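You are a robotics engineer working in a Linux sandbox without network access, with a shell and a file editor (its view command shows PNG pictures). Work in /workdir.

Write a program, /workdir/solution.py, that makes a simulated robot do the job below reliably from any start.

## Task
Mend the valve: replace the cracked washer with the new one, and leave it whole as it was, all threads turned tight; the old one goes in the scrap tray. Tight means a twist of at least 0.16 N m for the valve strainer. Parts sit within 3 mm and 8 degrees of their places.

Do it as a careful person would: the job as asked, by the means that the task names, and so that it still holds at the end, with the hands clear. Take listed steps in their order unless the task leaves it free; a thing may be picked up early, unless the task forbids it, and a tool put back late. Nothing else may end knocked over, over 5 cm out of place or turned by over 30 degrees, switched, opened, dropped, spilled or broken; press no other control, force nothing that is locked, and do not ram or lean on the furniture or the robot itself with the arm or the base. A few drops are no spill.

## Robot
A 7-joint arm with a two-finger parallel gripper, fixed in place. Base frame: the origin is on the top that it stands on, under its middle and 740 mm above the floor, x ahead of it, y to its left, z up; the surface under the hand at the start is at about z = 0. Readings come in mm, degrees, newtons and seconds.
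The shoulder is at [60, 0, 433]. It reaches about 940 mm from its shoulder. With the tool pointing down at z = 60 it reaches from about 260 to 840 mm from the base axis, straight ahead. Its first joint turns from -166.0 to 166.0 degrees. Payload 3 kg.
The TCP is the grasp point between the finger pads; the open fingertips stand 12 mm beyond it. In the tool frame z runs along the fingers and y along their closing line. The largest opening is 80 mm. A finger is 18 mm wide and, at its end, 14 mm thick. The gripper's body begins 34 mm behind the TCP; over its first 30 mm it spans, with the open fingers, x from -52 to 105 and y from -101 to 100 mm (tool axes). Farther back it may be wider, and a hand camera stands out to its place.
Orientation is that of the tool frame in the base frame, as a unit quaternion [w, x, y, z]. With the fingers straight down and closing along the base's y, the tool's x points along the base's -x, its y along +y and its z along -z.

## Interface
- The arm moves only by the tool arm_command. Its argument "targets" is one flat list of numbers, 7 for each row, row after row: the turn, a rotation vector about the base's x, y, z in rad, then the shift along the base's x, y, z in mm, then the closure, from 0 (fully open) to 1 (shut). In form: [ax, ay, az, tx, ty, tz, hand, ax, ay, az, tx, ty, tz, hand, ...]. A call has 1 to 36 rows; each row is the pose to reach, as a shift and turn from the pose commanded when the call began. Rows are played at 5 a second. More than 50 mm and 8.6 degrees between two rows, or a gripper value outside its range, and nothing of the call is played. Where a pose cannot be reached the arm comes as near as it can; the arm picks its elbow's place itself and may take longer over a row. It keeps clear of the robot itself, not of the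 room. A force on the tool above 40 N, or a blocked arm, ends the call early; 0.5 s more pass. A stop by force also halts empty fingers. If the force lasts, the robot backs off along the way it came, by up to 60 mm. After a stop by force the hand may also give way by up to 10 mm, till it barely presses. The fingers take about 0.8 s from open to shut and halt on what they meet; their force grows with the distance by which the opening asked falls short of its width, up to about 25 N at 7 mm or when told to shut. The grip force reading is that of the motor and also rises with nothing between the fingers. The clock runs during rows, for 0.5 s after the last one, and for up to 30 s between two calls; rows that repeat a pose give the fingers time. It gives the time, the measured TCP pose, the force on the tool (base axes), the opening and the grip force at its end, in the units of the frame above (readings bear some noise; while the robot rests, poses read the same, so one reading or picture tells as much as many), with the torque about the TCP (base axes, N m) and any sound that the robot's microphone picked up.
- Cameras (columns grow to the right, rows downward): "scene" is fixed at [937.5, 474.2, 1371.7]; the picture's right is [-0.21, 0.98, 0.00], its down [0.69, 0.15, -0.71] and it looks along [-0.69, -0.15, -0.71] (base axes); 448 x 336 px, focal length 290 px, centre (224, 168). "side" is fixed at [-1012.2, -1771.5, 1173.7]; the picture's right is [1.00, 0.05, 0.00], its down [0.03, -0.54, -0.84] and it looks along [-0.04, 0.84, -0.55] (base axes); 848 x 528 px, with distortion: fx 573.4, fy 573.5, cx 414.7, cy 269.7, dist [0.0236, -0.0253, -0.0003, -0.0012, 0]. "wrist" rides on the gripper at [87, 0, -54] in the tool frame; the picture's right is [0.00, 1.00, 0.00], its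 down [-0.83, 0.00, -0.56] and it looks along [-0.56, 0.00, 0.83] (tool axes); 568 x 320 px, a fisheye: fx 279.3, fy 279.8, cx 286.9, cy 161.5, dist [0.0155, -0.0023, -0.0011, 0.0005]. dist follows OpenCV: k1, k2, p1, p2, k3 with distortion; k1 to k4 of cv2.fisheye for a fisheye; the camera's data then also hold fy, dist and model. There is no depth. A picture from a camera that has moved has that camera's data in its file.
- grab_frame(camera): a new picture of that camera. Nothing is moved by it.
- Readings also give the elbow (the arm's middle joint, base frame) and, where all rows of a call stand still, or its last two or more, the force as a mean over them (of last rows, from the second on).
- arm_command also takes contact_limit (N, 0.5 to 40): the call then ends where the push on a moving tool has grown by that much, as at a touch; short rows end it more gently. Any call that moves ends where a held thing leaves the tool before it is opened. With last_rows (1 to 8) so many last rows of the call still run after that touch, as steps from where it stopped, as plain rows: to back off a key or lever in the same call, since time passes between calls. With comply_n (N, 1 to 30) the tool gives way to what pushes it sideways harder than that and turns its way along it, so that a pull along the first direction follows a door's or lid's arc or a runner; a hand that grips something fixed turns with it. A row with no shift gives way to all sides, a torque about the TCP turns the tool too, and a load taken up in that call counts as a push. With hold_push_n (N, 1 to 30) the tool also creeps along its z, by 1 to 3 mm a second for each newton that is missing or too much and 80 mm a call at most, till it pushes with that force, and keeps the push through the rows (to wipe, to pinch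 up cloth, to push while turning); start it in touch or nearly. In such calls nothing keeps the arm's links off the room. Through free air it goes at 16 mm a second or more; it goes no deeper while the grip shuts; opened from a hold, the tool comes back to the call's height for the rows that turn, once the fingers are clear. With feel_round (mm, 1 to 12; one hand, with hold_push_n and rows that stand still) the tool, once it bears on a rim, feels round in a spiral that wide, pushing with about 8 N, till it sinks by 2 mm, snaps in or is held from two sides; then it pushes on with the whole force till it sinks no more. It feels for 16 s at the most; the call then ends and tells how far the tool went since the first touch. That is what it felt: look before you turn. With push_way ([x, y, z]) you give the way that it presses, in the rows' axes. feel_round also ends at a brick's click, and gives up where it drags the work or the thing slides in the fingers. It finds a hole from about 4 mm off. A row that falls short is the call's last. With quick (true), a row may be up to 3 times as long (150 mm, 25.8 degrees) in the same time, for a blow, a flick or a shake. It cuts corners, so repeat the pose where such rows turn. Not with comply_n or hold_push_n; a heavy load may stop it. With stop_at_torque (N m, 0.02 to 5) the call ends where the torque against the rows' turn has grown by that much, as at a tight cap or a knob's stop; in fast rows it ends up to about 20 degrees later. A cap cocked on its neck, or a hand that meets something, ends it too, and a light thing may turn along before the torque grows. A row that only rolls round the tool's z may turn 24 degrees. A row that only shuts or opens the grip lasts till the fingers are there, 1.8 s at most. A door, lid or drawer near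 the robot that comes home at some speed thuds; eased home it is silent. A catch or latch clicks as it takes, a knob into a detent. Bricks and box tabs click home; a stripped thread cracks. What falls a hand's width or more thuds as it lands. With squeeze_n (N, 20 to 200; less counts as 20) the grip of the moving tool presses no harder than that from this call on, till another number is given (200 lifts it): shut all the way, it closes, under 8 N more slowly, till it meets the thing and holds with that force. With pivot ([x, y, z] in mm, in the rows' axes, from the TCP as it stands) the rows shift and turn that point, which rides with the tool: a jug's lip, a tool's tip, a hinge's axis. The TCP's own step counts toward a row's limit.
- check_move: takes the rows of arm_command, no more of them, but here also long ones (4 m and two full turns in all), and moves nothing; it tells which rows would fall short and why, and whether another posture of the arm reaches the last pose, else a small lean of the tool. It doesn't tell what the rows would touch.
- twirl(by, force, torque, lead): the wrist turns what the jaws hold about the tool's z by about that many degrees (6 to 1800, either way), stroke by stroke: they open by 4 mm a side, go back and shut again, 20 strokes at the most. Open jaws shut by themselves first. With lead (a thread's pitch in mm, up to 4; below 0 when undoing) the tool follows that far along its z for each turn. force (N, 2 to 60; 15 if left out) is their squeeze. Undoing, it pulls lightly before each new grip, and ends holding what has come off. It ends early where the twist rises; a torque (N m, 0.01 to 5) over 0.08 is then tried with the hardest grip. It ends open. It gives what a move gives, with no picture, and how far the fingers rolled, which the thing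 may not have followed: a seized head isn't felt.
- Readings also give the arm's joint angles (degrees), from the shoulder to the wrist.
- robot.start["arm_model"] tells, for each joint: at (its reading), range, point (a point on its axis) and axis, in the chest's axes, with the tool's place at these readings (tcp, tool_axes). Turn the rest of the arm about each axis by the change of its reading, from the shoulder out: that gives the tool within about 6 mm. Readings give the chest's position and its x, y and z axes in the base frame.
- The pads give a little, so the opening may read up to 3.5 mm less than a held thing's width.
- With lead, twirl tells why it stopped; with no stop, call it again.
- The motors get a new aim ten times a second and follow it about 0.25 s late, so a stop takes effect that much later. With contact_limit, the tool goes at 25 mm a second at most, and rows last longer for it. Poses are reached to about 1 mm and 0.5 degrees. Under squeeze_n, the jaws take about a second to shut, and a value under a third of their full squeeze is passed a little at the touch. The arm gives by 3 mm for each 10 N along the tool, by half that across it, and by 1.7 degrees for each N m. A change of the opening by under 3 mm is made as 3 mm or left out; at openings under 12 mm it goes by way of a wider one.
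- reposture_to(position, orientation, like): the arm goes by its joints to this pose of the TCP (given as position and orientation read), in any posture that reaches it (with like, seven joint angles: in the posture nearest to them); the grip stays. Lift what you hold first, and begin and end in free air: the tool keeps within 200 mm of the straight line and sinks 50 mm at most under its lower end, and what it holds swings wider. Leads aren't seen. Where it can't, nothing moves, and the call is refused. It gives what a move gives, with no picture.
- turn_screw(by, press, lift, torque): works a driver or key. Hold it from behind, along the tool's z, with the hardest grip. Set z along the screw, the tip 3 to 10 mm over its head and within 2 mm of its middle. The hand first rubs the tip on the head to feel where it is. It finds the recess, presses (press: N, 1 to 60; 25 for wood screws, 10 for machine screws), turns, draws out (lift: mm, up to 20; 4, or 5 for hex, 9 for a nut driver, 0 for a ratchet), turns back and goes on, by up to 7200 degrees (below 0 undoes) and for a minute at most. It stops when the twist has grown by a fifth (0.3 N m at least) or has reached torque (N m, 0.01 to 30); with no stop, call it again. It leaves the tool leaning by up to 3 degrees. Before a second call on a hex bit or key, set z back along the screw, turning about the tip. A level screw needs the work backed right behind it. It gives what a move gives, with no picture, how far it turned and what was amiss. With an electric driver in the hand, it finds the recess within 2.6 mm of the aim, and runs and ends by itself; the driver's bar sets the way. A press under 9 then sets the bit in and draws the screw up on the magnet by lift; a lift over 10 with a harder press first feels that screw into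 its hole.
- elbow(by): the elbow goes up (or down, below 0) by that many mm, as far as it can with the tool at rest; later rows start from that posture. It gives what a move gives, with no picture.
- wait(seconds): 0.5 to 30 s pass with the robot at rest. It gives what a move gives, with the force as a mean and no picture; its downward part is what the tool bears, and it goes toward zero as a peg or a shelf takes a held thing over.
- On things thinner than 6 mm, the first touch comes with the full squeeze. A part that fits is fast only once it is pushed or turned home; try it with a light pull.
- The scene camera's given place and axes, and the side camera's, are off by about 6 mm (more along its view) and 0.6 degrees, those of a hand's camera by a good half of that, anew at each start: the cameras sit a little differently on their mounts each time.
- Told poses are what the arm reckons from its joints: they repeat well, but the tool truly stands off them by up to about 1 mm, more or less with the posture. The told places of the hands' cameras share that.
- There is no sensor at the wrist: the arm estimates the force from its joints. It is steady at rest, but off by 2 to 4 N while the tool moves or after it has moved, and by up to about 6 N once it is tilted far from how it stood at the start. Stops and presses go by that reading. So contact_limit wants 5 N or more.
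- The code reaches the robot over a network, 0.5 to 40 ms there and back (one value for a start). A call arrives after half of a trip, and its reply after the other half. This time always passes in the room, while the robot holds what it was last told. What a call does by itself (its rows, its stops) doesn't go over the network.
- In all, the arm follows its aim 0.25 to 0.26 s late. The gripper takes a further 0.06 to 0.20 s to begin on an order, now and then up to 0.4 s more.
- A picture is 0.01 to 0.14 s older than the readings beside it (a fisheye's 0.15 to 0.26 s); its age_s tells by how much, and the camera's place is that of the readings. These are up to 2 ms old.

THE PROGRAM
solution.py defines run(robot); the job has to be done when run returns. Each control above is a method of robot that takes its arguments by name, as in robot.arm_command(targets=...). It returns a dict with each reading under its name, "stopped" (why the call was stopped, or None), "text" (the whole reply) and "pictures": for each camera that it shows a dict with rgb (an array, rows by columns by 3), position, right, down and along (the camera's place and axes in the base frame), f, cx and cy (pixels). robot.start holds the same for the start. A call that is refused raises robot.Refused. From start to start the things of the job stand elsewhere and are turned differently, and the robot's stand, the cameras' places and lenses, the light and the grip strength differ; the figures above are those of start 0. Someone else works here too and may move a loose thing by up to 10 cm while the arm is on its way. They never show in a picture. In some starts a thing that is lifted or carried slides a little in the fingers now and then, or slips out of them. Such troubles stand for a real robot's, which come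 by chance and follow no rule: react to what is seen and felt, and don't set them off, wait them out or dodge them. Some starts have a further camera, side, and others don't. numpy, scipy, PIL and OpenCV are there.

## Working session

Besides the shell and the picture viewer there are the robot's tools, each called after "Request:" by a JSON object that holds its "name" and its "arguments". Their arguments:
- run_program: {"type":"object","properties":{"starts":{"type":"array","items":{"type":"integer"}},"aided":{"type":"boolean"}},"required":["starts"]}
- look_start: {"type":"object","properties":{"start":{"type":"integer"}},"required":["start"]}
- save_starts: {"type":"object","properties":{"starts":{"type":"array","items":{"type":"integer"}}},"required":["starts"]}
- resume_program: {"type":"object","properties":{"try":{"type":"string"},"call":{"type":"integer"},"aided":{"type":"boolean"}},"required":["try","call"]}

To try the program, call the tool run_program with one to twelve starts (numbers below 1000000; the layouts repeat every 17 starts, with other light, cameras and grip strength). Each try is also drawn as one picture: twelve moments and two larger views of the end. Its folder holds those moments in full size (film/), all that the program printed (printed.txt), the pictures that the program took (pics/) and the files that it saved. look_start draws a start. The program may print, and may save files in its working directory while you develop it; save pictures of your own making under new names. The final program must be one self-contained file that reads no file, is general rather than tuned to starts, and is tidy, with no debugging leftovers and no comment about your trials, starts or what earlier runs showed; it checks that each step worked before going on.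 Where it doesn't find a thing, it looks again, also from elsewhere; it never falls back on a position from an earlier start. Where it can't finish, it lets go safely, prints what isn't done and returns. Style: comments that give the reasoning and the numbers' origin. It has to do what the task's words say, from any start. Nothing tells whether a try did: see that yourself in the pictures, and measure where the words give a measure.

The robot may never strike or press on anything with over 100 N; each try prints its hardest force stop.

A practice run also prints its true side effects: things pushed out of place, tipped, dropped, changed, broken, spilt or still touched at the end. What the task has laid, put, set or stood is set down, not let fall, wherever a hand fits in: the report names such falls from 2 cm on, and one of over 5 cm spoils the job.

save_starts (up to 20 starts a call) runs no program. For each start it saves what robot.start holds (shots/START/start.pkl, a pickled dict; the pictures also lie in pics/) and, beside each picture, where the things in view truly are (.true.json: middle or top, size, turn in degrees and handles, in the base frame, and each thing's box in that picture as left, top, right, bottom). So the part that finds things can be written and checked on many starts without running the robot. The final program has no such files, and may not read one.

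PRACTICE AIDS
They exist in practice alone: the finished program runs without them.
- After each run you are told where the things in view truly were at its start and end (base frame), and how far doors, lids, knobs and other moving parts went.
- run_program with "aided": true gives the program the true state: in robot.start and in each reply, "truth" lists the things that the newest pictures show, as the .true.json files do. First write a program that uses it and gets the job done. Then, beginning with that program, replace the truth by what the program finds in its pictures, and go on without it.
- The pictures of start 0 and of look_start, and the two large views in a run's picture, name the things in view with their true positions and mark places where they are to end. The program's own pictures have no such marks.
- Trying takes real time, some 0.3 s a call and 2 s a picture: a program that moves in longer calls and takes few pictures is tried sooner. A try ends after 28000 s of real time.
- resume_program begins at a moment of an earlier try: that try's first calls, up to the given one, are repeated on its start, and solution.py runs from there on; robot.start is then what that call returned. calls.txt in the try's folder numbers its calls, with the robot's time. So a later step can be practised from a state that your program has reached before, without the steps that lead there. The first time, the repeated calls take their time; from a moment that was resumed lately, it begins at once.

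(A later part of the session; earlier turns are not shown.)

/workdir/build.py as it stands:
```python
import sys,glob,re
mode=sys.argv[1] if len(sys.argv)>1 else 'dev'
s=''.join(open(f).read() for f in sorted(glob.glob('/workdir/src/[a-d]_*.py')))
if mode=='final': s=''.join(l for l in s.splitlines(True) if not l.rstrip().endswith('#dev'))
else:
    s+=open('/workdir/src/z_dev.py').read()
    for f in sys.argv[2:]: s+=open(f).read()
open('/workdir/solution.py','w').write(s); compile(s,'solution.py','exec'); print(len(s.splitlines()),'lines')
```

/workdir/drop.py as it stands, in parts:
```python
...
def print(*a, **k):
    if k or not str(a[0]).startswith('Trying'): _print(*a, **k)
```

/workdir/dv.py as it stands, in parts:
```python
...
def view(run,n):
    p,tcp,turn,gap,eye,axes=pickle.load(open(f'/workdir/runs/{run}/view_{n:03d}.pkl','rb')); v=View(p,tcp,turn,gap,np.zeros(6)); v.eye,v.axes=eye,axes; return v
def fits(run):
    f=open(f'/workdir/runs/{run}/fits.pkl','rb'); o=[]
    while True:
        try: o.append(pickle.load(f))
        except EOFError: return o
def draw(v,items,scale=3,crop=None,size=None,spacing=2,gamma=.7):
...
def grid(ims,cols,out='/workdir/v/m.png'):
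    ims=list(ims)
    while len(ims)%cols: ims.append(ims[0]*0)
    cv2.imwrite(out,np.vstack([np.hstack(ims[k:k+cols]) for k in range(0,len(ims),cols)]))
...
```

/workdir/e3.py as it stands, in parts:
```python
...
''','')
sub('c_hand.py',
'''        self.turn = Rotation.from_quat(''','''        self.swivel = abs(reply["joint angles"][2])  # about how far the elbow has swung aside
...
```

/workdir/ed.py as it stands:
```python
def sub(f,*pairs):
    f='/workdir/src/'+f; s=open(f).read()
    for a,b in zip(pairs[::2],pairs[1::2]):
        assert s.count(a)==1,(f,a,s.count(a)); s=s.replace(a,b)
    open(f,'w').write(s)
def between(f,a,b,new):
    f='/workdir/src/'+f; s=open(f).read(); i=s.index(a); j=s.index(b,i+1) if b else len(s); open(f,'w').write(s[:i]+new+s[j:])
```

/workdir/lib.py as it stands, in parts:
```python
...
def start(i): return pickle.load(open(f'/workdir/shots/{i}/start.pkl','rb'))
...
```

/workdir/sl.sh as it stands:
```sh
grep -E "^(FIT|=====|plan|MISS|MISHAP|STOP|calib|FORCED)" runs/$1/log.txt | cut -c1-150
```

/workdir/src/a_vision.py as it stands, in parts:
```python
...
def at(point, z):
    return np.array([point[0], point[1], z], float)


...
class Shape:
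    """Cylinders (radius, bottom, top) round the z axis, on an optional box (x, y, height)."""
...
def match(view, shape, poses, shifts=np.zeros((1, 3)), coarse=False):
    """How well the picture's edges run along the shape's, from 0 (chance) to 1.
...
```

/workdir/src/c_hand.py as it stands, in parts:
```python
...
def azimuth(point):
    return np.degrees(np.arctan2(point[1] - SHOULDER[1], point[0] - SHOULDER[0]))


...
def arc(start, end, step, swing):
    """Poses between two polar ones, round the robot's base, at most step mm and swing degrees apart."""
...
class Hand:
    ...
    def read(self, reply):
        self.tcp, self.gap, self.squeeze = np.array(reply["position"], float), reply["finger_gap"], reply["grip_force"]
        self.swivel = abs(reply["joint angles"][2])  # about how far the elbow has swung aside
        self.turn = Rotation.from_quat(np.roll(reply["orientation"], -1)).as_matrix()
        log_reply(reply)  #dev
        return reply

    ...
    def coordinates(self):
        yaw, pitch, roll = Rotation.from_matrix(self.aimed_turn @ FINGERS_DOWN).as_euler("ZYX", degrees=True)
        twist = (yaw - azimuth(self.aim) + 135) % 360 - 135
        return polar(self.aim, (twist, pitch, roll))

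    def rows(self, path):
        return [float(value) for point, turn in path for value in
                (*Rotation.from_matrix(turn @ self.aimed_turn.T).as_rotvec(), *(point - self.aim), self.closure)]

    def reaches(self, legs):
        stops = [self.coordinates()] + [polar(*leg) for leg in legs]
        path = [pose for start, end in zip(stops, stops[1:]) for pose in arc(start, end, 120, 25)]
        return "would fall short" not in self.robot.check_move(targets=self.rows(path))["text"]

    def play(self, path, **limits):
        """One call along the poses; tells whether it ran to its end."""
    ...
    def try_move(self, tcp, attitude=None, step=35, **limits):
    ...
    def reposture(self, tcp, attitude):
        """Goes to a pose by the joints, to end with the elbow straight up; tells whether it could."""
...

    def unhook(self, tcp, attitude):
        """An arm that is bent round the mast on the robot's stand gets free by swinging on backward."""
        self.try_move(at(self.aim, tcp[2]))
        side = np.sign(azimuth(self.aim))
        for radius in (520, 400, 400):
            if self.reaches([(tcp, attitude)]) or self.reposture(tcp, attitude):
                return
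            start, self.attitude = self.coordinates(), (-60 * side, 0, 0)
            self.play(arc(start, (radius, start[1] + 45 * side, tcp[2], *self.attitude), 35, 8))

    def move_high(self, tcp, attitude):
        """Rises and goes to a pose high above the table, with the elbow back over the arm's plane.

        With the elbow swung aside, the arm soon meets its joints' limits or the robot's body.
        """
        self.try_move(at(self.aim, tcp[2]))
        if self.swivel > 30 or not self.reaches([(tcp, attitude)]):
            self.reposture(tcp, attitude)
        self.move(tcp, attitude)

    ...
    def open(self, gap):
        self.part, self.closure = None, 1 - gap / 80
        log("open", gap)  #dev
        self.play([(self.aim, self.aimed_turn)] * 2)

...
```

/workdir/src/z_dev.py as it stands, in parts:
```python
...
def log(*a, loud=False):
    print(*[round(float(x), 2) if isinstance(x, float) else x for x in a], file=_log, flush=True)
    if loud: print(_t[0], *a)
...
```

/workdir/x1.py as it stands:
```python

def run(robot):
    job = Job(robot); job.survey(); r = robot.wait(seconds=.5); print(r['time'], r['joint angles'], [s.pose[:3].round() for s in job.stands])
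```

Request:
{"name": "run_program", "arguments": {"starts": [11,283,29,266]}}

```text
start 11: the program crashed; ended at 32 s after 44 calls; force stops 0; side effects: none; picture: runs/031_start11/film.png
truly, at the start (base frame, mm): foot valve middle [188.0, 439.0, 63.0], turned -73.0 degrees; new washer middle [209.0, 608.0, 9.0], turned 172.0 degrees; valve strainer middle [188.0, 439.0, 95.0], turned -73.0 degrees; scrap tray inside top [237.0, 271.0, 4.0], turned -102.0 degrees; scrap tray middle [237.0, 271.0, 13.0], turned -102.0 degrees
truly, at the end (base frame, mm): foot valve middle [188.0, 439.0, 63.0], turned -73.0 degrees; new washer middle [209.0, 608.0, 9.0], turned 172.0 degrees; valve strainer middle [188.0, 439.0, 95.0], turned -73.0 degrees; scrap tray inside top [237.0, 271.0, 4.0], turned -102.0 degrees
Looking again: the arm was stopped on its way.
Looking again: the arm was stopped on its way.
Looking again: the arm was stopped on its way.
Looking again: the arm was stopped on its way.
Looking again: the arm was stopped on its way.
Looking again: the arm was stopped on its way.
Looking again: the arm was stopped on its way.
Looking again: the arm was stopped on its way.
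Looking again: the arm was stopped on its way.
Looking again: the arm was stopped on its way.
Traceback (most recent call last):
  File "solution.py", line 1381, in run
    job = Job(robot); job.survey(); r = robot.wait(seconds=.5); print(r['time'], r['joint angles'], [s.pose[:3].round() for s in job.stands])
                      ~~~~~~~~~~^^
  File "solution.py", line 863, in survey
    raise CannotFinish("the valve, its dish and the scrap tray weren't all found")
<run_path>.CannotFinish: the valve, its dish and the scrap tray weren't all found

start 283: the program ran to its end; ended at 63 s after 42 calls; force stops 0; side effects: none; picture: runs/031_start283/film.png
truly, at the start (base frame, mm): foot valve middle [188.0, 439.0, 63.0], turned -73.0 degrees; new washer middle [209.0, 608.0, 9.0], turned 172.0 degrees; valve strainer middle [188.0, 439.0, 95.0], turned -73.0 degrees; scrap tray inside top [237.0, 271.0, 4.0], turned -102.0 degrees
truly, at the end (base frame, mm): foot valve middle [188.0, 439.0, 63.0], turned -73.0 degrees; new washer middle [209.0, 608.0, 9.0], turned 172.0 degrees; valve strainer middle [188.0, 439.0, 95.0], turned -73.0 degrees; scrap tray inside top [237.0, 271.0, 4.0], turned -102.0 degrees; scrap tray middle [237.0, 271.0, 13.0], turned -102.0 degrees; valve parts dish middle [209.0, 608.0, 5.0], turned -98.0 degrees; foot valve leaflet middle [432.0, 487.0, 133.0], turned -95.0 degrees
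62.6 [109.9, 20.9, -30.4, 144.2, 30.7, 20.4, -52.1] [array([187., 438.,   0.]), array([208., 606.,  -3.]), array([234., 269.,  -1.])]

start 29: the program ran to its end; ended at 58 s after 42 calls; force stops 0; side effects: none; picture: runs/031_start29/film.png
truly, at the start (base frame, mm): foot valve middle [207.0, 479.0, 63.0], turned -68.0 degrees; new washer middle [174.0, 659.0, 9.0], turned -178.0 degrees; valve strainer middle [207.0, 479.0, 95.0], turned -68.0 degrees; scrap tray inside top [221.0, 282.0, 4.0], turned -93.0 degrees
truly, at the end (base frame, mm): foot valve middle [207.0, 479.0, 63.0], turned -68.0 degrees; new washer middle [174.0, 659.0, 9.0], turned -178.0 degrees; valve strainer middle [207.0, 479.0, 95.0], turned -68.0 degrees; scrap tray inside top [221.0, 282.0, 4.0], turned -93.0 degrees; foot valve leaflet middle [415.0, 546.0, 133.0], turned -93.0 degrees; valve parts dish middle [174.0, 659.0, 5.0], turned -88.0 degrees; scrap tray middle [221.0, 282.0, 13.0], turned -93.0 degrees; pink sewing box inner wall middle [165.0, 502.0, -203.0], turned to 0.0 degrees (shut 90.0, open 0.0); pink sewing box front wall middle [165.0, 557.0, -203.0], turned to -0.0 degrees (shut 90.0, open 0.0); pink sewing box left front ear middle [49.0, 556.0, -203.0], turned to -0.0 degrees (shut 90.0, open 0.0); yellow banana plug middle [500.0, 208.0, 45.0], turned -90.0 degrees; pink sewing box middle [165.0, 678.0, -203.0], turned 0.0 degrees; blue banana plug middle [500.0, 167.0, 45.0], turned -90.0 degrees; pink sewing box left side middle [49.0, 678.0, -203.0], turned to 0.0 degrees (shut 90.0, open 0.0); yellow test lead middle [397.0, 106.0, 13.0]; yellow fish t-shirt middle [376.0, 877.0, 32.0], its own corners (two of the hem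, then the upper outer ends) [[359.0, 869.0, 21.0], [379.0, 863.0, 1.0], [395.0, 938.0, 1.0], [400.0, 773.0, 8.0]], the middle of its top edge [439.0, 874.0, 1.0], 19% lying open
truly, parts that move: pink sewing box inner wall turns from 90 (shut) to 0 (open) degrees: 0 at the start, 0 to 0 on the way, 0 at the end; pink sewing box front wall turns from 90 (shut) to 0 (open) degrees: -0 at the start, -0 to -0 on the way, -0 at the end; pink sewing box left front ear turns from 90 (shut) to 0 (open) degrees: -0 at the start, -0 to -0 on the way, -0 at the end; pink sewing box left side turns from 90 (shut) to 0 (open) degrees: 0 at the start, 0 to 0 on the way, 0 at the end
57.9 [108.5, 27.4, -31.8, 133.9, 33.5, 26.3, -53.6] [array([208., 479.,   0.]), array([176., 659.,  -2.]), array([221., 281.,  -2.])]

start 266: the program ran to its end; ended at 58 s after 42 calls; force stops 0; side effects: none; picture: runs/031_start266/film.png
truly, at the start (base frame, mm): foot valve middle [188.0, 439.0, 63.0], turned -73.0 degrees; new washer middle [209.0, 608.0, 9.0], turned 172.0 degrees; valve strainer middle [188.0, 439.0, 95.0], turned -73.0 degrees; scrap tray inside top [237.0, 271.0, 4.0], turned -102.0 degrees; valve parts dish middle [209.0, 608.0, 5.0], turned -98.0 degrees
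truly, at the end (base frame, mm): foot valve middle [188.0, 439.0, 63.0], turned -73.0 degrees; new washer middle [209.0, 608.0, 9.0], turned 172.0 degrees; valve strainer middle [188.0, 439.0, 95.0], turned -73.0 degrees; scrap tray inside top [237.0, 271.0, 4.0], turned -102.0 degrees; valve parts dish middle [209.0, 608.0, 5.0], turned -98.0 degrees; scrap tray middle [237.0, 271.0, 13.0], turned -102.0 degrees; foot valve leaflet middle [432.0, 487.0, 133.0], turned -95.0 degrees; pink sewing box inner wall middle [215.0, 452.0, -203.0], turned to 0.0 degrees (shut 90.0, open 0.0); pink sewing box front wall middle [215.0, 507.0, -203.0], turned to -0.0 degrees (shut 90.0, open 0.0); pink sewing box left front ear middle [99.0, 506.0, -203.0], turned to -0.0 degrees (shut 90.0, open 0.0); pink sewing box middle [215.0, 628.0, -203.0], turned 0.0 degrees; pink sewing box left side middle [99.0, 628.0, -203.0], turned to 0.0 degrees (shut 90.0, open 0.0)
truly, parts that move: pink sewing box inner wall turns from 90 (shut) to 0 (open) degrees: 0 at the start, 0 to 0 on the way, 0 at the end; pink sewing box front wall turns from 90 (shut) to 0 (open) degrees: -0 at the start, -0 to -0 on the way, -0 at the end; pink sewing box left front ear turns from 90 (shut) to 0 (open) degrees: -0 at the start, -0 to -0 on the way, -0 at the end; pink sewing box left side turns from 90 (shut) to 0 (open) degrees: 0 at the start, 0 to 0 on the way, 0 at the end
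57.8 [101.3, 20.1, -23.5, 143.5, 23.2, 19.8, -46.7] [array([187., 439.,   0.]), array([210., 608.,  -2.]), array([237., 270.,  -2.])]
```

```bash
cd /workdir && head -24 runs/031_start11/log.txt | cut -c1-250; head -12 runs/027_start11/log.txt | cut -c1-250; python - <<'E'
import pickle,numpy as np
s=pickle.load(open('shots/11/start.pkl','rb')); print(s.keys()); print(s['arm_model']); print(s['orientation'])
E
```

```text
   t 0.0 p [-94.4, 322.9, 296.3] F [0.0, 0.0, 0.0] Tz 0.0 gap 79.9 0.0 j [ 51 -49  71 158  56  59  75] 
open 80
   t 1.0 p [-94.6, 322.9, 296.3] F [0.0, -0.1, 0.0] Tz 0.0 gap 79.9 0.1 j [ 51 -49  71 158  56  59  75] 
move [-94.4 322.9 450. ] [-115.56    0.      0.  ] 
   t 2.5 p [-93.5, 322.4, 450.4] F [-1.2, 1.8, -2.3] Tz 0.0 gap 79.9 0.1 j [ 50 -62  51 146  43  85  76] 
reposture [155.76 357.39 450.  ]
   t 3.3 p [-94.9, 322.9, 450.1] F [-0.8, 2.0, -2.1] Tz 0.01 gap 79.9 0.0 j [ 50 -61  51 146  43  85  76] ["out of reach, approached as far as the arm can: row 1 (row 1: the arm would meet the robot's body; short by 24.0 mm and 7.0 degrees)"]
reposture [155.76 357.39 450.  ]
   t 4.1 p [-94.8, 322.9, 450.1] F [-0.8, 1.9, -2.3] Tz 0.01 gap 79.9 0.2 j [ 50 -61  51 146  43  85  76] ["out of reach, approached as far as the arm can: row 1 (row 1: the arm would meet the robot's body; short by 22.0 mm and 8.0 degrees)"]
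reposture [155.76 357.39 450.  ]
   t 4.8 p [-94.8, 322.9, 450.1] F [-0.7, 1.9, -2.2] Tz 0.02 gap 79.9 0.0 j [ 50 -61  51 146  43  85  76] ["out of reach, approached as far as the arm can: row 1 (row 1: the arm would meet the robot's body; short by 22.0 mm and 8.0 degrees)"]
move [-94.8 322.9 450. ] [-60.   0.   0.] 
   t 6.8 p [-95.2, 323.0, 449.8] F [-0.9, 1.7, -0.8] Tz 0.03 gap 79.9 0.0 j [ 50 -62  51 146  44  85  21] 
reposture [155.76 357.39 450.  ]
move [155.76 357.39 450.  ] [ 0 12  0] 
   t 8.3 p [-46.9, 343.6, 450.1] F [0.5, 2.0, -0.8] Tz 0.16 gap 79.9 0.1 j [ 28 -74  55 142  52  99  -1] ["out of reach, approached as far as the arm can: row 2 (row 2: the arm would meet the robot's body; short by 11.0 mm and 1.0 degrees)"]
move [-46.9 343.6 450. ] [-47.79  12.     0.  ] 
   t 9.0 p [-47.0, 343.5, 450.0] F [0.4, 2.1, -0.8] Tz 0.16 gap 79.9 0.1 j [ 29 -74  55 142  52  99  -1] ["out of reach, approached as far as the arm can: row 1 (row 1: the arm would meet the robot's body; short by 0.0 mm and 5.0 degrees)"]
reposture [363.09 212.22 450.  ]
move [363.09 212.22 450.  ] [ 0 12  0] 
   t 9.8 p [-47.0, 343.5, 450.0] F [0.5, 2.1, -0.8] Tz 0.16 gap 79.9 0.0 j [ 29 -74  55 142  52  99  -1] ["out of reach, approached as far as the arm can: row 1 (row 1: the arm would meet the robot's body; short by 32.0 mm and 2.0 degrees)"]
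move [-47.  343.5 450. ] [-47.91  12.     0.  ] 
   t 10.5 p [-47.0, 343.5, 450.0] F [0.2, 2.1, -0.8] Tz 0.17 gap 79.9 0.1 j [ 29 -74  55 142  52  99  -1] ["out of reach, approached as far as the arm can: row 1 (row 1: the arm would meet the robot's body; short by 0.0 mm and 5.0 degrees)"]
reposture [-96.37 335.33 450.  ]
   t 4.9 p [-48.1, 343.4, 450.4] F [-0.8, 1.3, -1.1] Tz 0.04 gap 79.9 j [ 31 -72  54 144  52  97  45] ["out of reach, approached as far as the arm can: row 1 (row 1: the arm would meet the robot's body; short by 0.0 mm and 5.0 degrees)"]
move [-96.14 496.   450.  ] [-92.41   0.     0.  ] 
   t 5.7 p [-48.1, 343.4, 450.4] F [-0.7, 1.4, -1.2] Tz 0.05 gap 79.9 j [ 31 -72  54 144  52  97  45] ["out of reach, approached as far as the arm can: row 1 (row 1: the arm would meet the robot's body; short by 32.0 mm and 0.0 degrees)"]
   t 9.8 p [-401.4, 239.9, 449.6] F [0.9, 2.2, 0.0] Tz 0.11 gap 79.9 j [ 52 -66  71 117  61  95  18] 
   t 14.1 p [-321.1, -120.0, 449.3] F [1.0, 3.7, 0.3] Tz 0.05 gap 79.9 j [109 -82  58 137  61 105   8] 
   t 20.1 p [188.2, 439.1, 449.9] F [-0.5, 2.8, -0.4] Tz 0.14 gap 79.9 j [ 71 -16   3 134   1  63  -1] 
dict_keys(['stopped', 'text', 'time', 'position', 'orientation', 'ft_force', 'torque', 'finger_gap', 'grip_force', 'joint angles', 'elbow', 'chest position', 'chest axes', 'pictures', 'arm_model'])
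{'at': [50.87, -48.79, 70.62, 157.81, 55.99, 58.91, 75.37], 'range': [[-164.0, 164.0], [-99.0, 99.0], [-164.0, 164.0], [6.0, 174.0], [-164.0, 164.0], [-33.0, 179.0], [-209.0, 119.0]], 'point': [[60.0, 0.0, 0.0], [60.0, 0.0, 0.0], [-90.0, -184.4, 208.2], [-139.0, -121.3, 228.8], [-116.5, 237.4, 70.4], [-116.5, 237.4, 70.4], [-94.4, 322.7, -36.5]], 'axis': [[0.0, 0.0, 1.0], [-0.7757, 0.6311, 0.0], [-0.4748, -0.5835, 0.6588], [-0.6496, -0.2726, -0.7097], [0.2154, 0.8293, -0.5157], [-0.9678, 0.2519, 0.0009], [-0.0007, 0.001, -1.0]], 'slides': [False, False, False, False, False, False, False], 'tcp': [-94.5, 322.8, -136.5], 'tool_axes': [[-1.0, -0.0007, 0.0007], [-0.0007, 1.0, 0.001], [-0.0007, 0.001, -1.0]]}
[0.0, 0.0, 1.0, 0.001]
```

View /workdir/runs/031_start11/film.png

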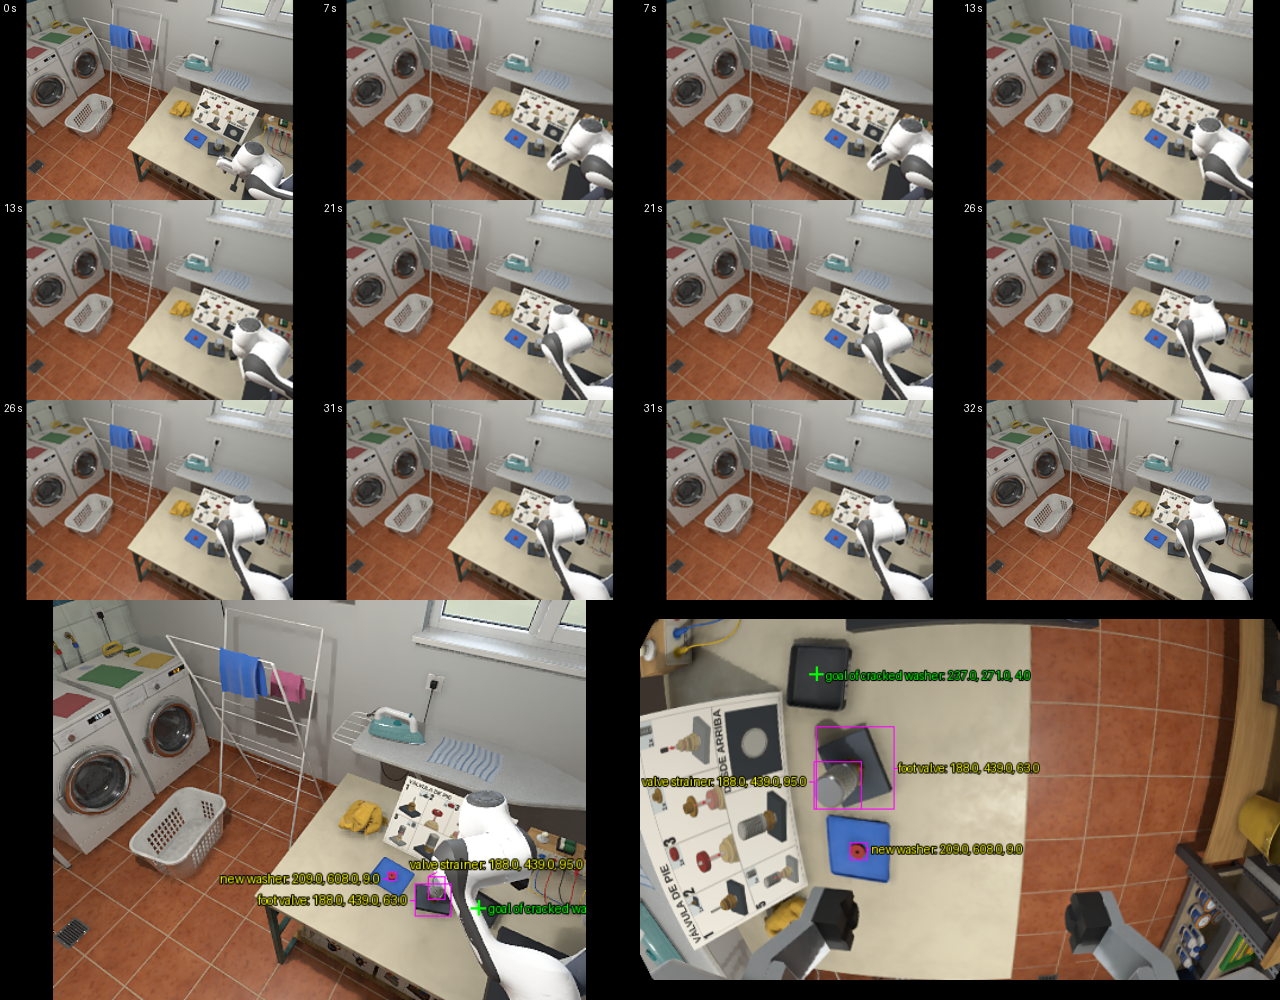

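```bash
cd /workdir && tail -n +25 runs/031_start11/log.txt | grep -v "^repos" | sed -E 's/F \[.*gap [0-9. ]*//; s/out of reach, approached as far as the arm can//' | cut -c1-170 | tail -32
cat > x2.py <<'E'

def run(robot):
    h = Hand(robot)
    def ck(stops):
        stops = [h.coordinates()] + stops
        path = [pose for start, end in zip(stops, stops[1:]) for pose in arc(start, np.array(end, float), 120, 25)]
        t = robot.check_move(targets=h.rows(path))['text']
        return 'ok' if 'would fall short' not in t else '--'
    for z in (296, 450):
        h.try_move(at(h.aim, z)); c = h.coordinates(); print('at', c.round())
        for z2 in (z, 450, 600):
            for r in (250, 300, 360, 440, 520, 620):
                print(z2, r, ' '.join(f'{d}:' + ck([(r, c[1] + d, z2, -60, 0, 0)]) for d in (-45, -20, 0, 20, 45, 90)))
E
python build.py dev x2.py
```

```text
LOOK 0 cpu 0.64 drift [-0.03  0.47  0.4 ]
FIT 0 valve 0.58 [182.81 438.11  -0.98] tilt 0.0 ['grey'] mid [182.8 438.1  64.5] OK
move [184.48 416.18 420.  ] [-70   8   0] 
   t 20.5 p [-51.6, 365.7, 443.6] j [  7 -91  58 131  59 122 -46] [": row 3 (row 3: the arm would meet the robot's body; short by 6.0 mm and 2.0 degrees)"]
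move [-51.6 365.7 450. ] [-13.48   8.     0.  ] 
   t 21.6 p [-51.3, 366.0, 451.0] j [  5 -96  55 132  63 125 -48] 
move [428.59 -32.25 450.  ] [ 0 12  0] 
   t 22.4 p [-47.8, 366.8, 450.9] j [  5 -96  55 132  62 125 -48] [": row 1 (row 1: the arm would meet the robot's body; short by 30.0 mm and 4.0 degrees)"]
move [-47.8 366.8 450. ] [-13.13  12.     0.  ] 
   t 23.1 p [-47.8, 366.9, 449.7] j [  4 -92  57 129  59 125 -48] 
move [ 321.63 -261.63  450.  ] [ 0 12  0] 
   t 24.4 p [-10.1, 375.4, 449.7] j [ -6 -99  54 129  62 131 -52] [": row 2 (row 2: the arm would meet the robot's body; short by 32.0 mm and 4.0 degrees)"]
move [-10.1 375.4 450. ] [-12.55  12.     0.  ] 
   t 25.1 p [-10.4, 375.2, 449.7] j [ -6 -99  54 129  62 131 -52] 
move [  92.25 -368.59  450.  ] [ 0 12  0] 
   t 25.9 p [-10.4, 375.2, 449.7] j [ -6 -99  54 129  62 131 -52] [": row 1 (row 1: the arm would meet the robot's body; short by 34.0 mm and 5.0 degrees)"]
move [-10.4 375.2 450. ] [-12.6  12.    0. ] 
   t 26.6 p [-10.4, 375.2, 449.7] j [ -6 -99  54 129  62 131 -52] 
move [272.22 303.09 450.  ] [ 0 12  0] 
   t 27.4 p [-10.4, 375.2, 449.7] j [ -6 -99  54 129  62 131 -52] [": row 1 (row 1: the arm would meet the robot's body; short by 34.0 mm and 4.0 degrees)"]
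move [-10.4 375.2 450. ] [-12.6  12.    0. ] 
   t 28.1 p [-10.4, 375.2, 449.7] j [ -6 -99  54 129  62 131 -52] 
move [ 27.75 368.59 450.  ] [ 0 12  0] 
   t 28.9 p [-10.4, 375.2, 449.7] j [ -6 -99  54 129  62 131 -52] [": row 1 (row 1: the arm would meet the robot's body; short by 20.0 mm and 3.0 degrees)"]
move [-10.4 375.2 450. ] [-12.6  12.    0. ] 
   t 29.6 p [-10.4, 375.2, 449.7] j [ -6 -99  54 129  62 131 -52] 
move [417.39  95.76 450.  ] [ 0 12  0] 
   t 30.4 p [-10.4, 375.2, 449.7] j [ -6 -99  54 129  62 131 -52] [": row 1 (row 1: the arm would meet the robot's body; short by 34.0 mm and 4.0 degrees)"]
move [-10.4 375.2 450. ] [-12.6  12.    0. ] 
   t 31.1 p [-10.4, 375.2, 449.7] j [ -6 -99  54 129  62 131 -52] 
move [155.76 357.39 450.  ] [ 0 12  0] 
   t 31.8 p [-10.4, 375.2, 449.7] j [ -6 -99  54 129  62 131 -52] [": row 1 (row 1: the arm would meet the robot's body; short by 34.0 mm and 3.0 degrees)"]
1391 lines
```

Request:
{"name": "run_program", "arguments": {"starts": [11]}}

```text
start 11: the program ran to its end; ended at 7 s after 218 calls; force stops 0; side effects: none; picture: runs/032_start11/film.png
truly, at the start (base frame, mm): foot valve middle [188.0, 439.0, 63.0], turned -73.0 degrees; new washer middle [209.0, 608.0, 9.0], turned 172.0 degrees; valve strainer middle [188.0, 439.0, 95.0], turned -73.0 degrees; scrap tray inside top [237.0, 271.0, 4.0], turned -102.0 degrees; scrap tray middle [237.0, 271.0, 13.0], turned -102.0 degrees
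truly, at the end (base frame, mm): foot valve middle [188.0, 439.0, 63.0], turned -73.0 degrees; new washer middle [209.0, 608.0, 9.0], turned 172.0 degrees; valve strainer middle [188.0, 439.0, 95.0], turned -73.0 degrees; scrap tray inside top [237.0, 271.0, 4.0], turned -102.0 degrees
at [ 358.  116.  296. -116.    0.    0.]
296 250 -45:-- -20:-- 0:-- 20:-- 45:-- 90:--
296 300 -45:-- -20:-- 0:-- 20:-- 45:-- 90:--
296 360 -45:-- -20:-- 0:ok 20:-- 45:-- 90:--
296 440 -45:-- -20:-- 0:ok 20:-- 45:-- 90:--
296 520 -45:-- -20:-- 0:ok 20:ok 45:-- 90:--
296 620 -45:-- -20:-- 0:ok 20:ok 45:-- 90:--
450 250 -45:-- -20:-- 0:-- 20:-- 45:-- 90:--
450 300 -45:-- -20:-- 0:-- 20:-- 45:-- 90:--
450 360 -45:-- -20:-- 0:ok 20:-- 45:-- 90:--
450 440 -45:-- -20:-- 0:ok 20:-- 45:-- 90:--
450 520 -45:-- -20:-- 0:ok 20:ok 45:-- 90:--
450 620 -45:-- -20:-- 0:ok 20:ok 45:-- 90:--
600 250 -45:-- -20:-- 0:-- 20:-- 45:-- 90:--
600 300 -45:-- -20:-- 0:-- 20:-- 45:-- 90:--
600 360 -45:-- -20:-- 0:ok 20:-- 45:-- 90:--
600 440 -45:-- -20:-- 0:ok 20:-- 45:-- 90:--
600 520 -45:-- -20:-- 0:ok 20:ok 45:-- 90:--
600 620 -45:-- -20:-- 0:-- 20:ok 45:ok 90:--
at [ 358.  116.  450. -116.    0.    0.]
450 250 -45:-- -20:-- 0:-- 20:-- 45:-- 90:--
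450 300 -45:-- -20:-- 0:-- 20:-- 45:-- 90:--
450 360 -45:-- -20:-- 0:ok 20:-- 45:-- 90:--
450 440 -45:-- -20:-- 0:ok 20:-- 45:-- 90:--
450 520 -45:-- -20:-- 0:ok 20:ok 45:-- 90:--
450 620 -45:-- -20:-- 0:ok 20:ok 45:-- 90:--
450 250 -45:-- -20:-- 0:-- 20:-- 45:-- 90:--
450 300 -45:-- -20:-- 0:-- 20:-- 45:-- 90:--
450 360 -45:-- -20:-- 0:ok 20:-- 45:-- 90:--
450 440 -45:-- -20:-- 0:ok 20:-- 45:-- 90:--
450 520 -45:-- -20:-- 0:ok 20:ok 45:-- 90:--
450 620 -45:-- -20:-- 0:ok 20:ok 45:-- 90:--
600 250 -45:-- -20:-- 0:-- 20:-- 45:-- 90:--
600 300 -45:-- -20:-- 0:-- 20:-- 45:-- 90:--
600 360 -45:-- -20:-- 0:ok 20:-- 45:-- 90:--
600 440 -45:-- -20:-- 0:ok 20:-- 45:-- 90:--
600 520 -45:-- -20:-- 0:ok 20:ok 45:-- 90:--
600 620 -45:-- -20:-- 0:-- 20:ok 45:-- 90:--
```

```bash
cd /workdir && cat > e4.py <<'E'
from ed import *
between('c_hand.py','    def unhook(','    def move_high(','''    def unhook(self, tcp, attitude):
        """An arm that is bent round the mast on the robot's stand gets free outward and backward."""
        self.try_move(at(self.aim, tcp[2]))
        side = np.sign(azimuth(self.aim))
        for _ in range(5):
            if self.reaches([(tcp, attitude)]) or self.reposture(tcp, attitude):
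                return
            start = self.coordinates()
            for swing, radius in product((45, 20, 0), (400, 520, 620)):
                path = arc(start, (radius, start[1] + swing * side, tcp[2], -60 * side, 0, 0), 35, 8)
                if self.can_follow(path):
                    self.play(path)
                    self.attitude = (-60 * side, 0, 0)
                    break

''')
sub('c_hand.py','''        path = [pose for start, end in zip(stops, stops[1:]) for pose in arc(start, end, 120, 25)]
        return "would''','''        return self.can_follow([pose for start, end in zip(stops, stops[1:]) for pose in arc(start, end, 120, 25)])

    def can_follow(self, path):
        return "would''')
E
python e4.py; python build.py dev x1.py
```

```text
1388 lines
```

Request:
{"name": "run_program", "arguments": {"starts": [11]}}

```text
start 11: the program ran to its end; ended at 69 s after 54 calls; force stops 0; side effects: none; picture: runs/033_start11/film.png
truly, at the start (base frame, mm): foot valve middle [188.0, 439.0, 63.0], turned -73.0 degrees; new washer middle [209.0, 608.0, 9.0], turned 172.0 degrees; valve strainer middle [188.0, 439.0, 95.0], turned -73.0 degrees; scrap tray inside top [237.0, 271.0, 4.0], turned -102.0 degrees; scrap tray middle [237.0, 271.0, 13.0], turned -102.0 degrees
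truly, at the end (base frame, mm): foot valve middle [188.0, 439.0, 63.0], turned -73.0 degrees; new washer middle [209.0, 608.0, 9.0], turned 172.0 degrees; valve strainer middle [188.0, 439.0, 95.0], turned -73.0 degrees; scrap tray inside top [237.0, 271.0, 4.0], turned -102.0 degrees; scrap tray middle [237.0, 271.0, 13.0], turned -102.0 degrees; valve parts dish middle [209.0, 608.0, 5.0], turned -98.0 degrees; foot valve leaflet middle [432.0, 487.0, 133.0], turned -95.0 degrees
69.3 [99.5, 19.9, -22.4, 143.6, 23.0, 19.3, -46.7] [array([188., 439.,   0.]), array([212., 607.,  -2.]), array([236., 270.,  -2.])]
```

```bash
cd /workdir; sh sl.sh 020_start14 | awk '/===== spring fit/{p=1} p' | sed -E 's/ +/ /g' | cut -c1-130 | grep -v "FIT [0-9]* valve" | head -90
```

```text
===== spring fit
plan 0.0 0.0 [396.96 2.01 63.47] [30 0 0] 29.1 0
FIT 39 spring 0.53 [405.05 11.21 6.5 ] tilt 90.0 ['grey'] mid [398. 1.5 6.5] OK
plan 1.0 1.0 [397.99 1.5 63.5 ] [-20 0 0] 29.1 0
FIT 40 spring 0.48 [390.04 -8.84 6.5 ] tilt 90.0 ['grey', 'grey'] mid [396.6 1.2 6.5] OK
plan 25.01 25.01 [392.57 -5.1 14.88] [ 60 -10 0] 24.53 0
FORCED DROP spring [392.57 -5.1 18.88] row 0 of 5 valve off 183.87
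MISHAP the spring isn't in the fingers
===== spring fit
plan 0.0 0.0 [396.27 0.6 69. ] [30 0 0] 33.9 0
FIT 41 spring 0.51 [403.95 12.72 6.5 ] tilt 90.0 ['grey'] mid [397.4 2.7 6.5] OK
plan 1.0 1.0 [397.42 2.66 63.5 ] [-20 0 0] 33.9 0
FIT 42 spring 0.5 [402.68 14.06 6.5 ] tilt 90.0 ['grey', 'grey'] mid [396.7 3.7 6.5] OK
plan 24.62 24.62 [392.95 -2.82 14.88] [ 60 -10 0] 23.5 0
plan 20.44 20.44 [377.12 35.21 23.16] [-60. 50. 0.] 24.0 0
FIT 43 held spring 0.42 [378.08 33.35 30.25] tilt 30.07 [-0.1 -0.05 0.47] [0. 0.]
plan 18.09 18.09 [377.33 35. 23.54] [-60. 50. 0.] 24.0 0
===== spring fit
plan 0.0 0.0 [375.51 38.53 70.44] [30 0 0] 25.8 0
FIT 44 spring 0.48 [377.84 37.6 6.5 ] tilt 90.0 ['grey'] mid [369.4 46.1 6.5] OK
plan 1.0 1.0 [369.35 46.08 63.5 ] [-20 0 0] 25.8 0
FIT 45 spring 0.49 [360.2 55.3 6.5] tilt 90.0 ['grey', 'grey'] mid [368.7 46.8 6.5] OK
plan 25.91 25.91 [375.48 40.32 15.85] [130 -20 0] 24.67 0
plan 0.0 0.0 [453.76 168.29 166.03] [30 0 0] 12.0 0
FIT 46 held spring 0.46 [465.16 181.97 143.95] tilt 57.48 [-0.65 -0.6 5.34] [12. -1.5]
plan 0.32 0.32 [458.87 175.99 126.91] [30. 57.58 0. ] 24.0 0
MISS spring
plan 0.0 0.0 [453.85 168.29 169.85] [30 0 0] 12.0 0
FIT 47 held spring 0.51 [464.07 181.74 147.82] tilt 57.49 [-0.02 0.34 -0.08] [0. 0.]
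plan 0.59 0.59 [458.93 175.85 126.97] [30. 57.58 0. ] 24.0 0
MISS spring
plan 0.0 0.0 [453.68 168.41 169.78] [30 0 0] 12.0 0
FIT 48 held spring 0.52 [464.4 181.94 147.69] tilt 57.55 [-0.02 -0.13 -0.26] [0. 0.]
plan 0.62 0.62 [458.93 175.47 126.99] [30. 57.58 0. ] 24.0 0
MISS spring
plan 0.0 0.0 [453.92 168.13 169.57] [30 0 0] 12.0 0
FIT 49 held spring 0.49 [464.72 182.12 147.88] tilt 57.43 [-0.02 -0.06 0.38] [0. 0.]
plan 0.59 0.59 [458.99 175.87 127.08] [30. 57.57 0. ] 24.0 0
MISS spring
plan 0.0 0.0 [453.85 168.26 169.93] [30 0 0] 12.0 0
FIT 50 held spring 0.49 [465.16 182. 148.01] tilt 57.3 [-0.02 -0.17 0.14] [0. 0.]
plan 0.61 0.61 [458.91 176. 127.17] [30. 57.54 0. ] 24.0 0
MISS spring
plan 0.0 0.0 [453.85 168.21 170.07] [30 0 0] 12.0 0
FIT 51 held spring 0.49 [464.96 181.92 147.64] tilt 57.31 [-0.02 -0.15 0.02] [0. 0.]
plan 0.49 0.49 [458.81 175.79 127.06] [30. 57.4 0. ] 24.0 0
MISS spring
plan 0.0 0.0 [453.9 167.96 170.09] [30 0 0] 12.0 0
FIT 52 held spring 0.49 [464.9 181.65 147.61] tilt 57.83 [-0.03 0.34 -0.07] [0. 0.]
plan 0.84 0.84 [459.1 175.78 126.96] [30. 57.91 0. ] 24.0 0
===== spring fit
plan 0.0 0.0 [453.82 168.02 160. ] [30 0 0] 25.8 0
FIT 53 spring 0.28 [472.83 163.94 25.2 ] tilt 90.0 ['red'] mid [465.3 173.3 25.2] no
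plan 4.0 4.0 [459.46 176.03 200. ] [30 10 0] 80.0 0
FIT 54 spring 0.35 [588.11 147.31 6.5 ] tilt 90.0 ['grey'] mid [586.9 159.2 6.5] no
plan 4.0 4.0 [459.46 176.03 200. ] [170 10 0] 80.0 0
FIT 55 spring 0.36 [408.62 298.42 6.5 ] tilt 90.0 ['grey'] mid [398.6 305. 6.5] OK
plan 0.0 0.0 [453.71 168.26 160. ] [30 0 0] 25.8 0
FIT 56 spring 0.29 [446.46 187.26 25.2 ] tilt 90.0 ['red'] mid [457.1 181.8 25.2] no
plan 4.0 4.0 [459.46 176.03 200. ] [-70 10 0] 80.0 0
FIT 57 spring 0.41 [586.56 157.02 3. ] tilt 0.0 ['grey'] mid [586.6 157. 15. ] OK
plan 0.0 0.0 [453.9 168.16 160. ] [30 0 0] 25.8 0
FIT 58 spring 0.29 [446.65 187.89 25.2 ] tilt 90.0 ['red'] mid [457.3 182.4 25.2] no
plan 4.0 4.0 [659.46 176.03 200. ] [30 10 0] 80.0 0
FIT 59 spring 0.41 [590.5 159.39 3. ] tilt 0.0 ['grey'] mid [590.5 159.4 15. ] OK
plan 0.0 0.0 [453.85 167.97 160. ] [30 0 0] 25.8 0
FIT 60 spring 0.31 [468.66 176.42 25.2 ] tilt 90.0 ['red'] mid [458. 181.9 25.2] no
plan 4.0 4.0 [284.93 198.51 200. ] [30 10 0] 80.0 0
FIT 61 spring 0.3 [379.91 160.72 19.98] tilt 20.0 ['grey'] mid [375.8 160.7 31.3] no
plan 4.0 4.0 [359.99 2.83 200. ] [30 10 0] 80.0 0
FIT 62 spring 0.3 [478.48 93.28 6.5 ] tilt 90.0 ['grey'] mid [468.8 100.3 6.5] no
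plan 4.0 4.0 [559.46 2.83 200. ] [30 10 0] 80.0 0
FIT 63 spring 0.35 [637.14 206.85 10.5 ] tilt 90.0 ['grey'] mid [630.1 216.6 10.5] no
plan 4.0 4.0 [459.46 176.03 200. ] [110 10 0] 80.0 0
FIT 64 spring 0.47 [582.37 171.89 10.5 ] tilt 90.0 ['grey'] mid [585.5 160.3 10.5] OK
plan 0.0 0.0 [453.87 168.13 160. ] [30 0 0] 25.8 0
FIT 65 spring 0.28 [445.11 185.19 25.2 ] tilt 90.0 ['red'] mid [455.8 179.7 25.2] no
plan 4.0 4.0 [459.46 176.03 200. ] [-20 10 0] 80.0 0
FIT 66 spring 0.47 [383.94 310.87 6.5 ] tilt 90.0 ['grey'] mid [395.5 307.8 6.5] OK
plan 0.0 0.0 [453.64 168.28 160. ] [30 0 0] 25.8 0
FIT 67 spring 0.29 [446.41 187.21 25.2 ] tilt 90.0 ['red'] mid [457.1 181.8 25.2] no
plan 4.0 4.0 [659.46 176.03 200. ] [170 10 0] 80.0 0
FIT 68 spring 0.39 [567.85 39.22 1.28] tilt 20.0 ['grey'] mid [571.4 41.3 12.6] OK
plan 0.0 0.0 [453.79 168.06 160. ] [30 0 0] 25.8 0
FIT 69 spring 0.29 [468.54 176.48 25.2 ] tilt 90.0 ['red'] mid [457.9 181.9 25.2] no
plan 4.0 4.0 [284.93 198.51 200. ] [170 10 0] 80.0 0
FIT 70 spring 0.45 [383.02 159.75 0.81] tilt 11.62 ['grey'] mid [382.5 162.1 12.6] OK
plan 0.0 0.0 [453.8 168.24 160. ] [30 0 0] 25.8 0
FIT 71 spring 0.25 [451.72 184.86 25.2 ] tilt 90.0 ['brass'] mid [456. 173.7 25.2] no
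plan 4.0 4.0 [359.99 2.83 200. ] [170 10 0] 80.0 0
```

```bash
cd /workdir && grep -H "held spring" runs/0[12]*/log.txt | awk '{for(i=1;i<=NF;i++) if($i=="tilt" && $(i+1)>12) print}' | sed -E 's/ +/ /g; s/runs\///; s/\/log.txt//' | cut -c1-140; cat > t25.py <<'E'
from dv import *
ims=[]
for run,n in (('020_start14',43),('020_start14',46),('020_start14',47)):
    F=fits(run); v=view(run,n)
    its=[(Shape(cy,box),po) for k,name,cy,box,po,sc in F if k==n]
    ims+= [draw(v,its[:1],5,size=(100,120))]
grid(ims,3)
E
python t25.py
```

```text
020_start14:FIT 43 held spring 0.42 [378.08 33.35 30.25] tilt 30.07 [-0.1 -0.05 0.47] [0. 0.]
020_start14:FIT 46 held spring 0.46 [465.16 181.97 143.95] tilt 57.48 [-0.65 -0.6 5.34] [12. -1.5]
020_start14:FIT 47 held spring 0.51 [464.07 181.74 147.82] tilt 57.49 [-0.02 0.34 -0.08] [0. 0.]
020_start14:FIT 48 held spring 0.52 [464.4 181.94 147.69] tilt 57.55 [-0.02 -0.13 -0.26] [0. 0.]
020_start14:FIT 49 held spring 0.49 [464.72 182.12 147.88] tilt 57.43 [-0.02 -0.06 0.38] [0. 0.]
020_start14:FIT 50 held spring 0.49 [465.16 182. 148.01] tilt 57.3 [-0.02 -0.17 0.14] [0. 0.]
020_start14:FIT 51 held spring 0.49 [464.96 181.92 147.64] tilt 57.31 [-0.02 -0.15 0.02] [0. 0.]
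020_start14:FIT 52 held spring 0.49 [464.9 181.65 147.61] tilt 57.83 [-0.03 0.34 -0.07] [0. 0.]
020_start16:FIT 50 held spring 0.11 [614.18 109.39 34.94] tilt 90.53 [-0.02 0.44 0.55] [0. 0.]
020_start16:FIT 53 held spring 0.41 [483.98 305.53 149.39] tilt 68.16 [ 0. 0.49 -0.03] [0. 0.]
```

View /workdir/v/m.png

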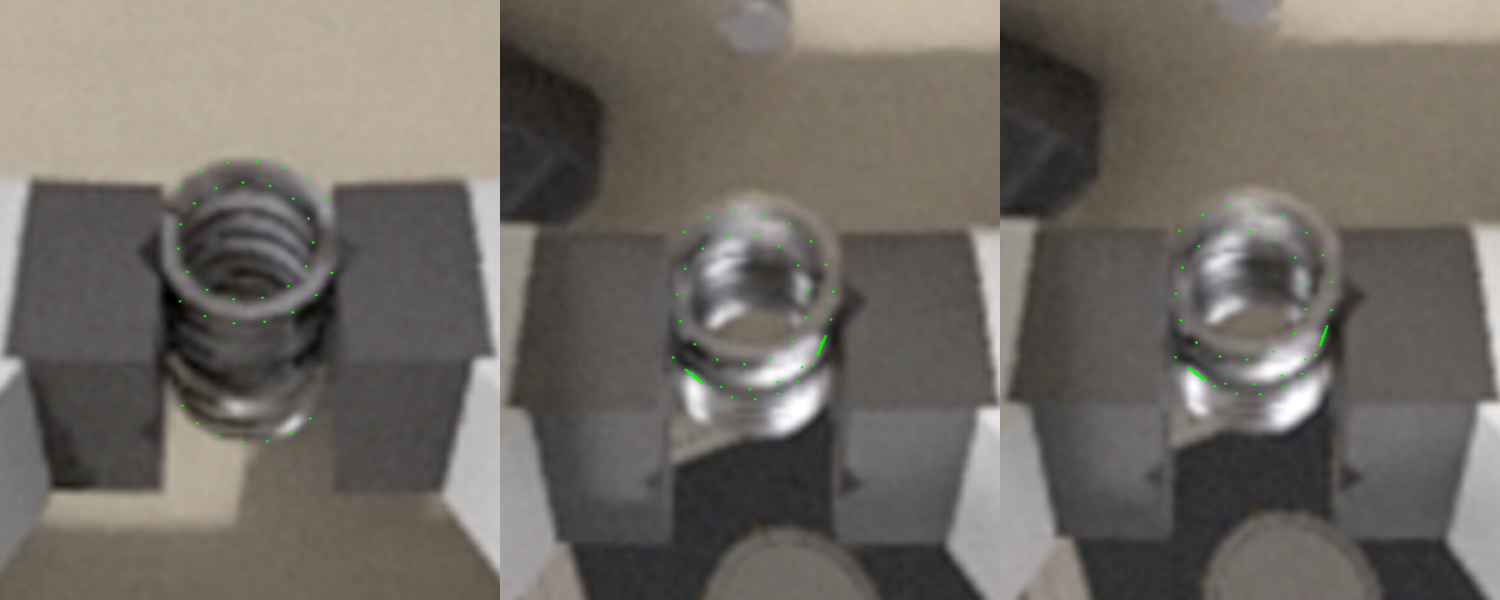

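```bash
cd /workdir && cat > t28.py <<'E'
import glob,re,numpy as np,sys
for d in sorted(sum((glob.glob(f'runs/{p}*') for p in sys.argv[1:]),[])):
    try: L=open(d+'/log.txt').read().split('\n')
    except: continue
    for i,l in enumerate(L):
        m=re.match(r'FIT (\d+) held (.*?) (-?[\d.]+) \[.*?\] tilt ([\d.]+) \[(.*?)\] ?(.*)',l)
        if m:
            s=np.array(m[5].split(),float)
            if np.abs(s).max()>1.8 or (m[6] and not m[6].startswith(('[0.','[ 0.'))) or float(m[3])<0.3: print(d[5:],m[1],m[2],m[3],'tilt',m[4],s,m[6])
        if 'held thing left' in l: print(d[5:],'   SLIP',L[i+1][7:30],l[:40])
E
python t28.py 012 013 015 016 019 020 028
```

```text
012_start0 16 spring 0.5 tilt 8.61 [-1.86  0.35 -0.11] 
012_start1 13 strainer 0.63 tilt 4.84 [3.13 1.04 0.76] 
013_start2 16 spring 0.66 tilt 4.23 [ 1.59 -0.03 -1.23] [-3.  3.]
013_start2 26 new washer 0.74 tilt 0.51 [-3.08 -0.1   1.63] [ 0. -3.]
013_start2 39 spring 0.55 tilt 0.55 [ 1.87 -0.46 -0.76] [0.  1.5]
013_start3    SLIP the spring isn't in the    t 168.8 p [453.3, 154.5, 163.2] F [1.
013_start3 20 poppet 0.77 tilt 0.56 [-0.34 -0.02  4.98] [0. 0.]
013_start3 37 poppet 0.82 tilt 0.16 [-0.5   0.1   4.17] [0. 0.]
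013_start3    SLIP the spring isn't in the    t 381.9 p [511.8, 348.9, 139.4] F [-0
013_start3    SLIP the spring isn't in the    t 410.3 p [513.3, 350.9, 53.1] F [1.8
013_start4    SLIP the poppet isn't in the    t 279.7 p [586.3, -14.2, 37.2] F [1.7
013_start4    SLIP the poppet isn't in the    t 296.7 p [587.0, -13.3, 168.3] F [0.
015_start2 16 spring 0.51 tilt 0.13 [ 1.99 -0.15 -2.09] [0. 3.]
015_start2 29 poppet 0.81 tilt 9.63 [ 0.67 -0.14  3.02] [0. 0.]
015_start3 16 spring 0.34 tilt 2.81 [ 0.44 -0.11  0.21] [3. 0.]
015_start3 32 spring 0.24 tilt 0.4 [-0.69  0.32 -1.49] [ 0.  -1.5]
016_start7 15 strainer 0.48 tilt 0.97 [-0.21  0.47 -3.52] [0. 0.]
016_start7 24 spring 0.28 tilt 0.1 [-0.12  0.42 -1.85] [0. 0.]
016_start8 30 new washer 0.6 tilt 0.6 [-0.67  0.14  1.15] [3. 0.]
016_start9 15 strainer 0.12 tilt 0.02 [ 0.16 -0.55  6.53] [0. 0.]
016_start9 46 poppet 0.63 tilt 116.59 [ 0.15 -0.11  1.13] [-3.  0.]
016_start9 58 poppet 0.27 tilt 63.3 [-0.51  0.78  0.16] [0. 0.]
019_start10 51 spring 0.31 tilt 3.1 [ 0.62  0.05 -0.07] [3. 0.]
019_start10 59 strainer 0.29 tilt 0.34 [-0.04 -0.38  1.11] [0. 0.]
019_start12 18 spring 0.41 tilt 5.62 [-1.27  0.03 -0.26] [-6.  0.]
019_start13 20 spring 0.41 tilt 0.58 [-0.02  0.06 -2.45] [0. 0.]
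019_start13 47 spring 0.6 tilt 2.5 [ 0.62  0.01 -0.73] [3. 0.]
020_start14    SLIP the poppet isn't in the    t 353.1 p [448.7, -38.3, 165.0] F [0.
020_start14 46 spring 0.46 tilt 57.48 [-0.65 -0.6   5.34] [12.  -1.5]
020_start16 16 spring 0.46 tilt 2.54 [-0.64 -0.44 -0.59] [-3.  0.]
020_start16    SLIP the spring isn't in the    t 438.6 p [612.7, 108.7, 140.8] F [0.
020_start16 50 spring 0.11 tilt 90.53 [-0.02  0.44  0.55] [0. 0.]
028_start14 33 new washer 0.69 tilt 3.54 [ 0.16  0.08 -1.09] [3. 0.]
028_start16 16 spring 0.31 tilt 0.33 [-0.02 -0.01  2.66] [0. 0.]
028_start16 30 new washer 0.78 tilt 5.48 [ 0.43 -0.1   0.47] [3. 0.]
```

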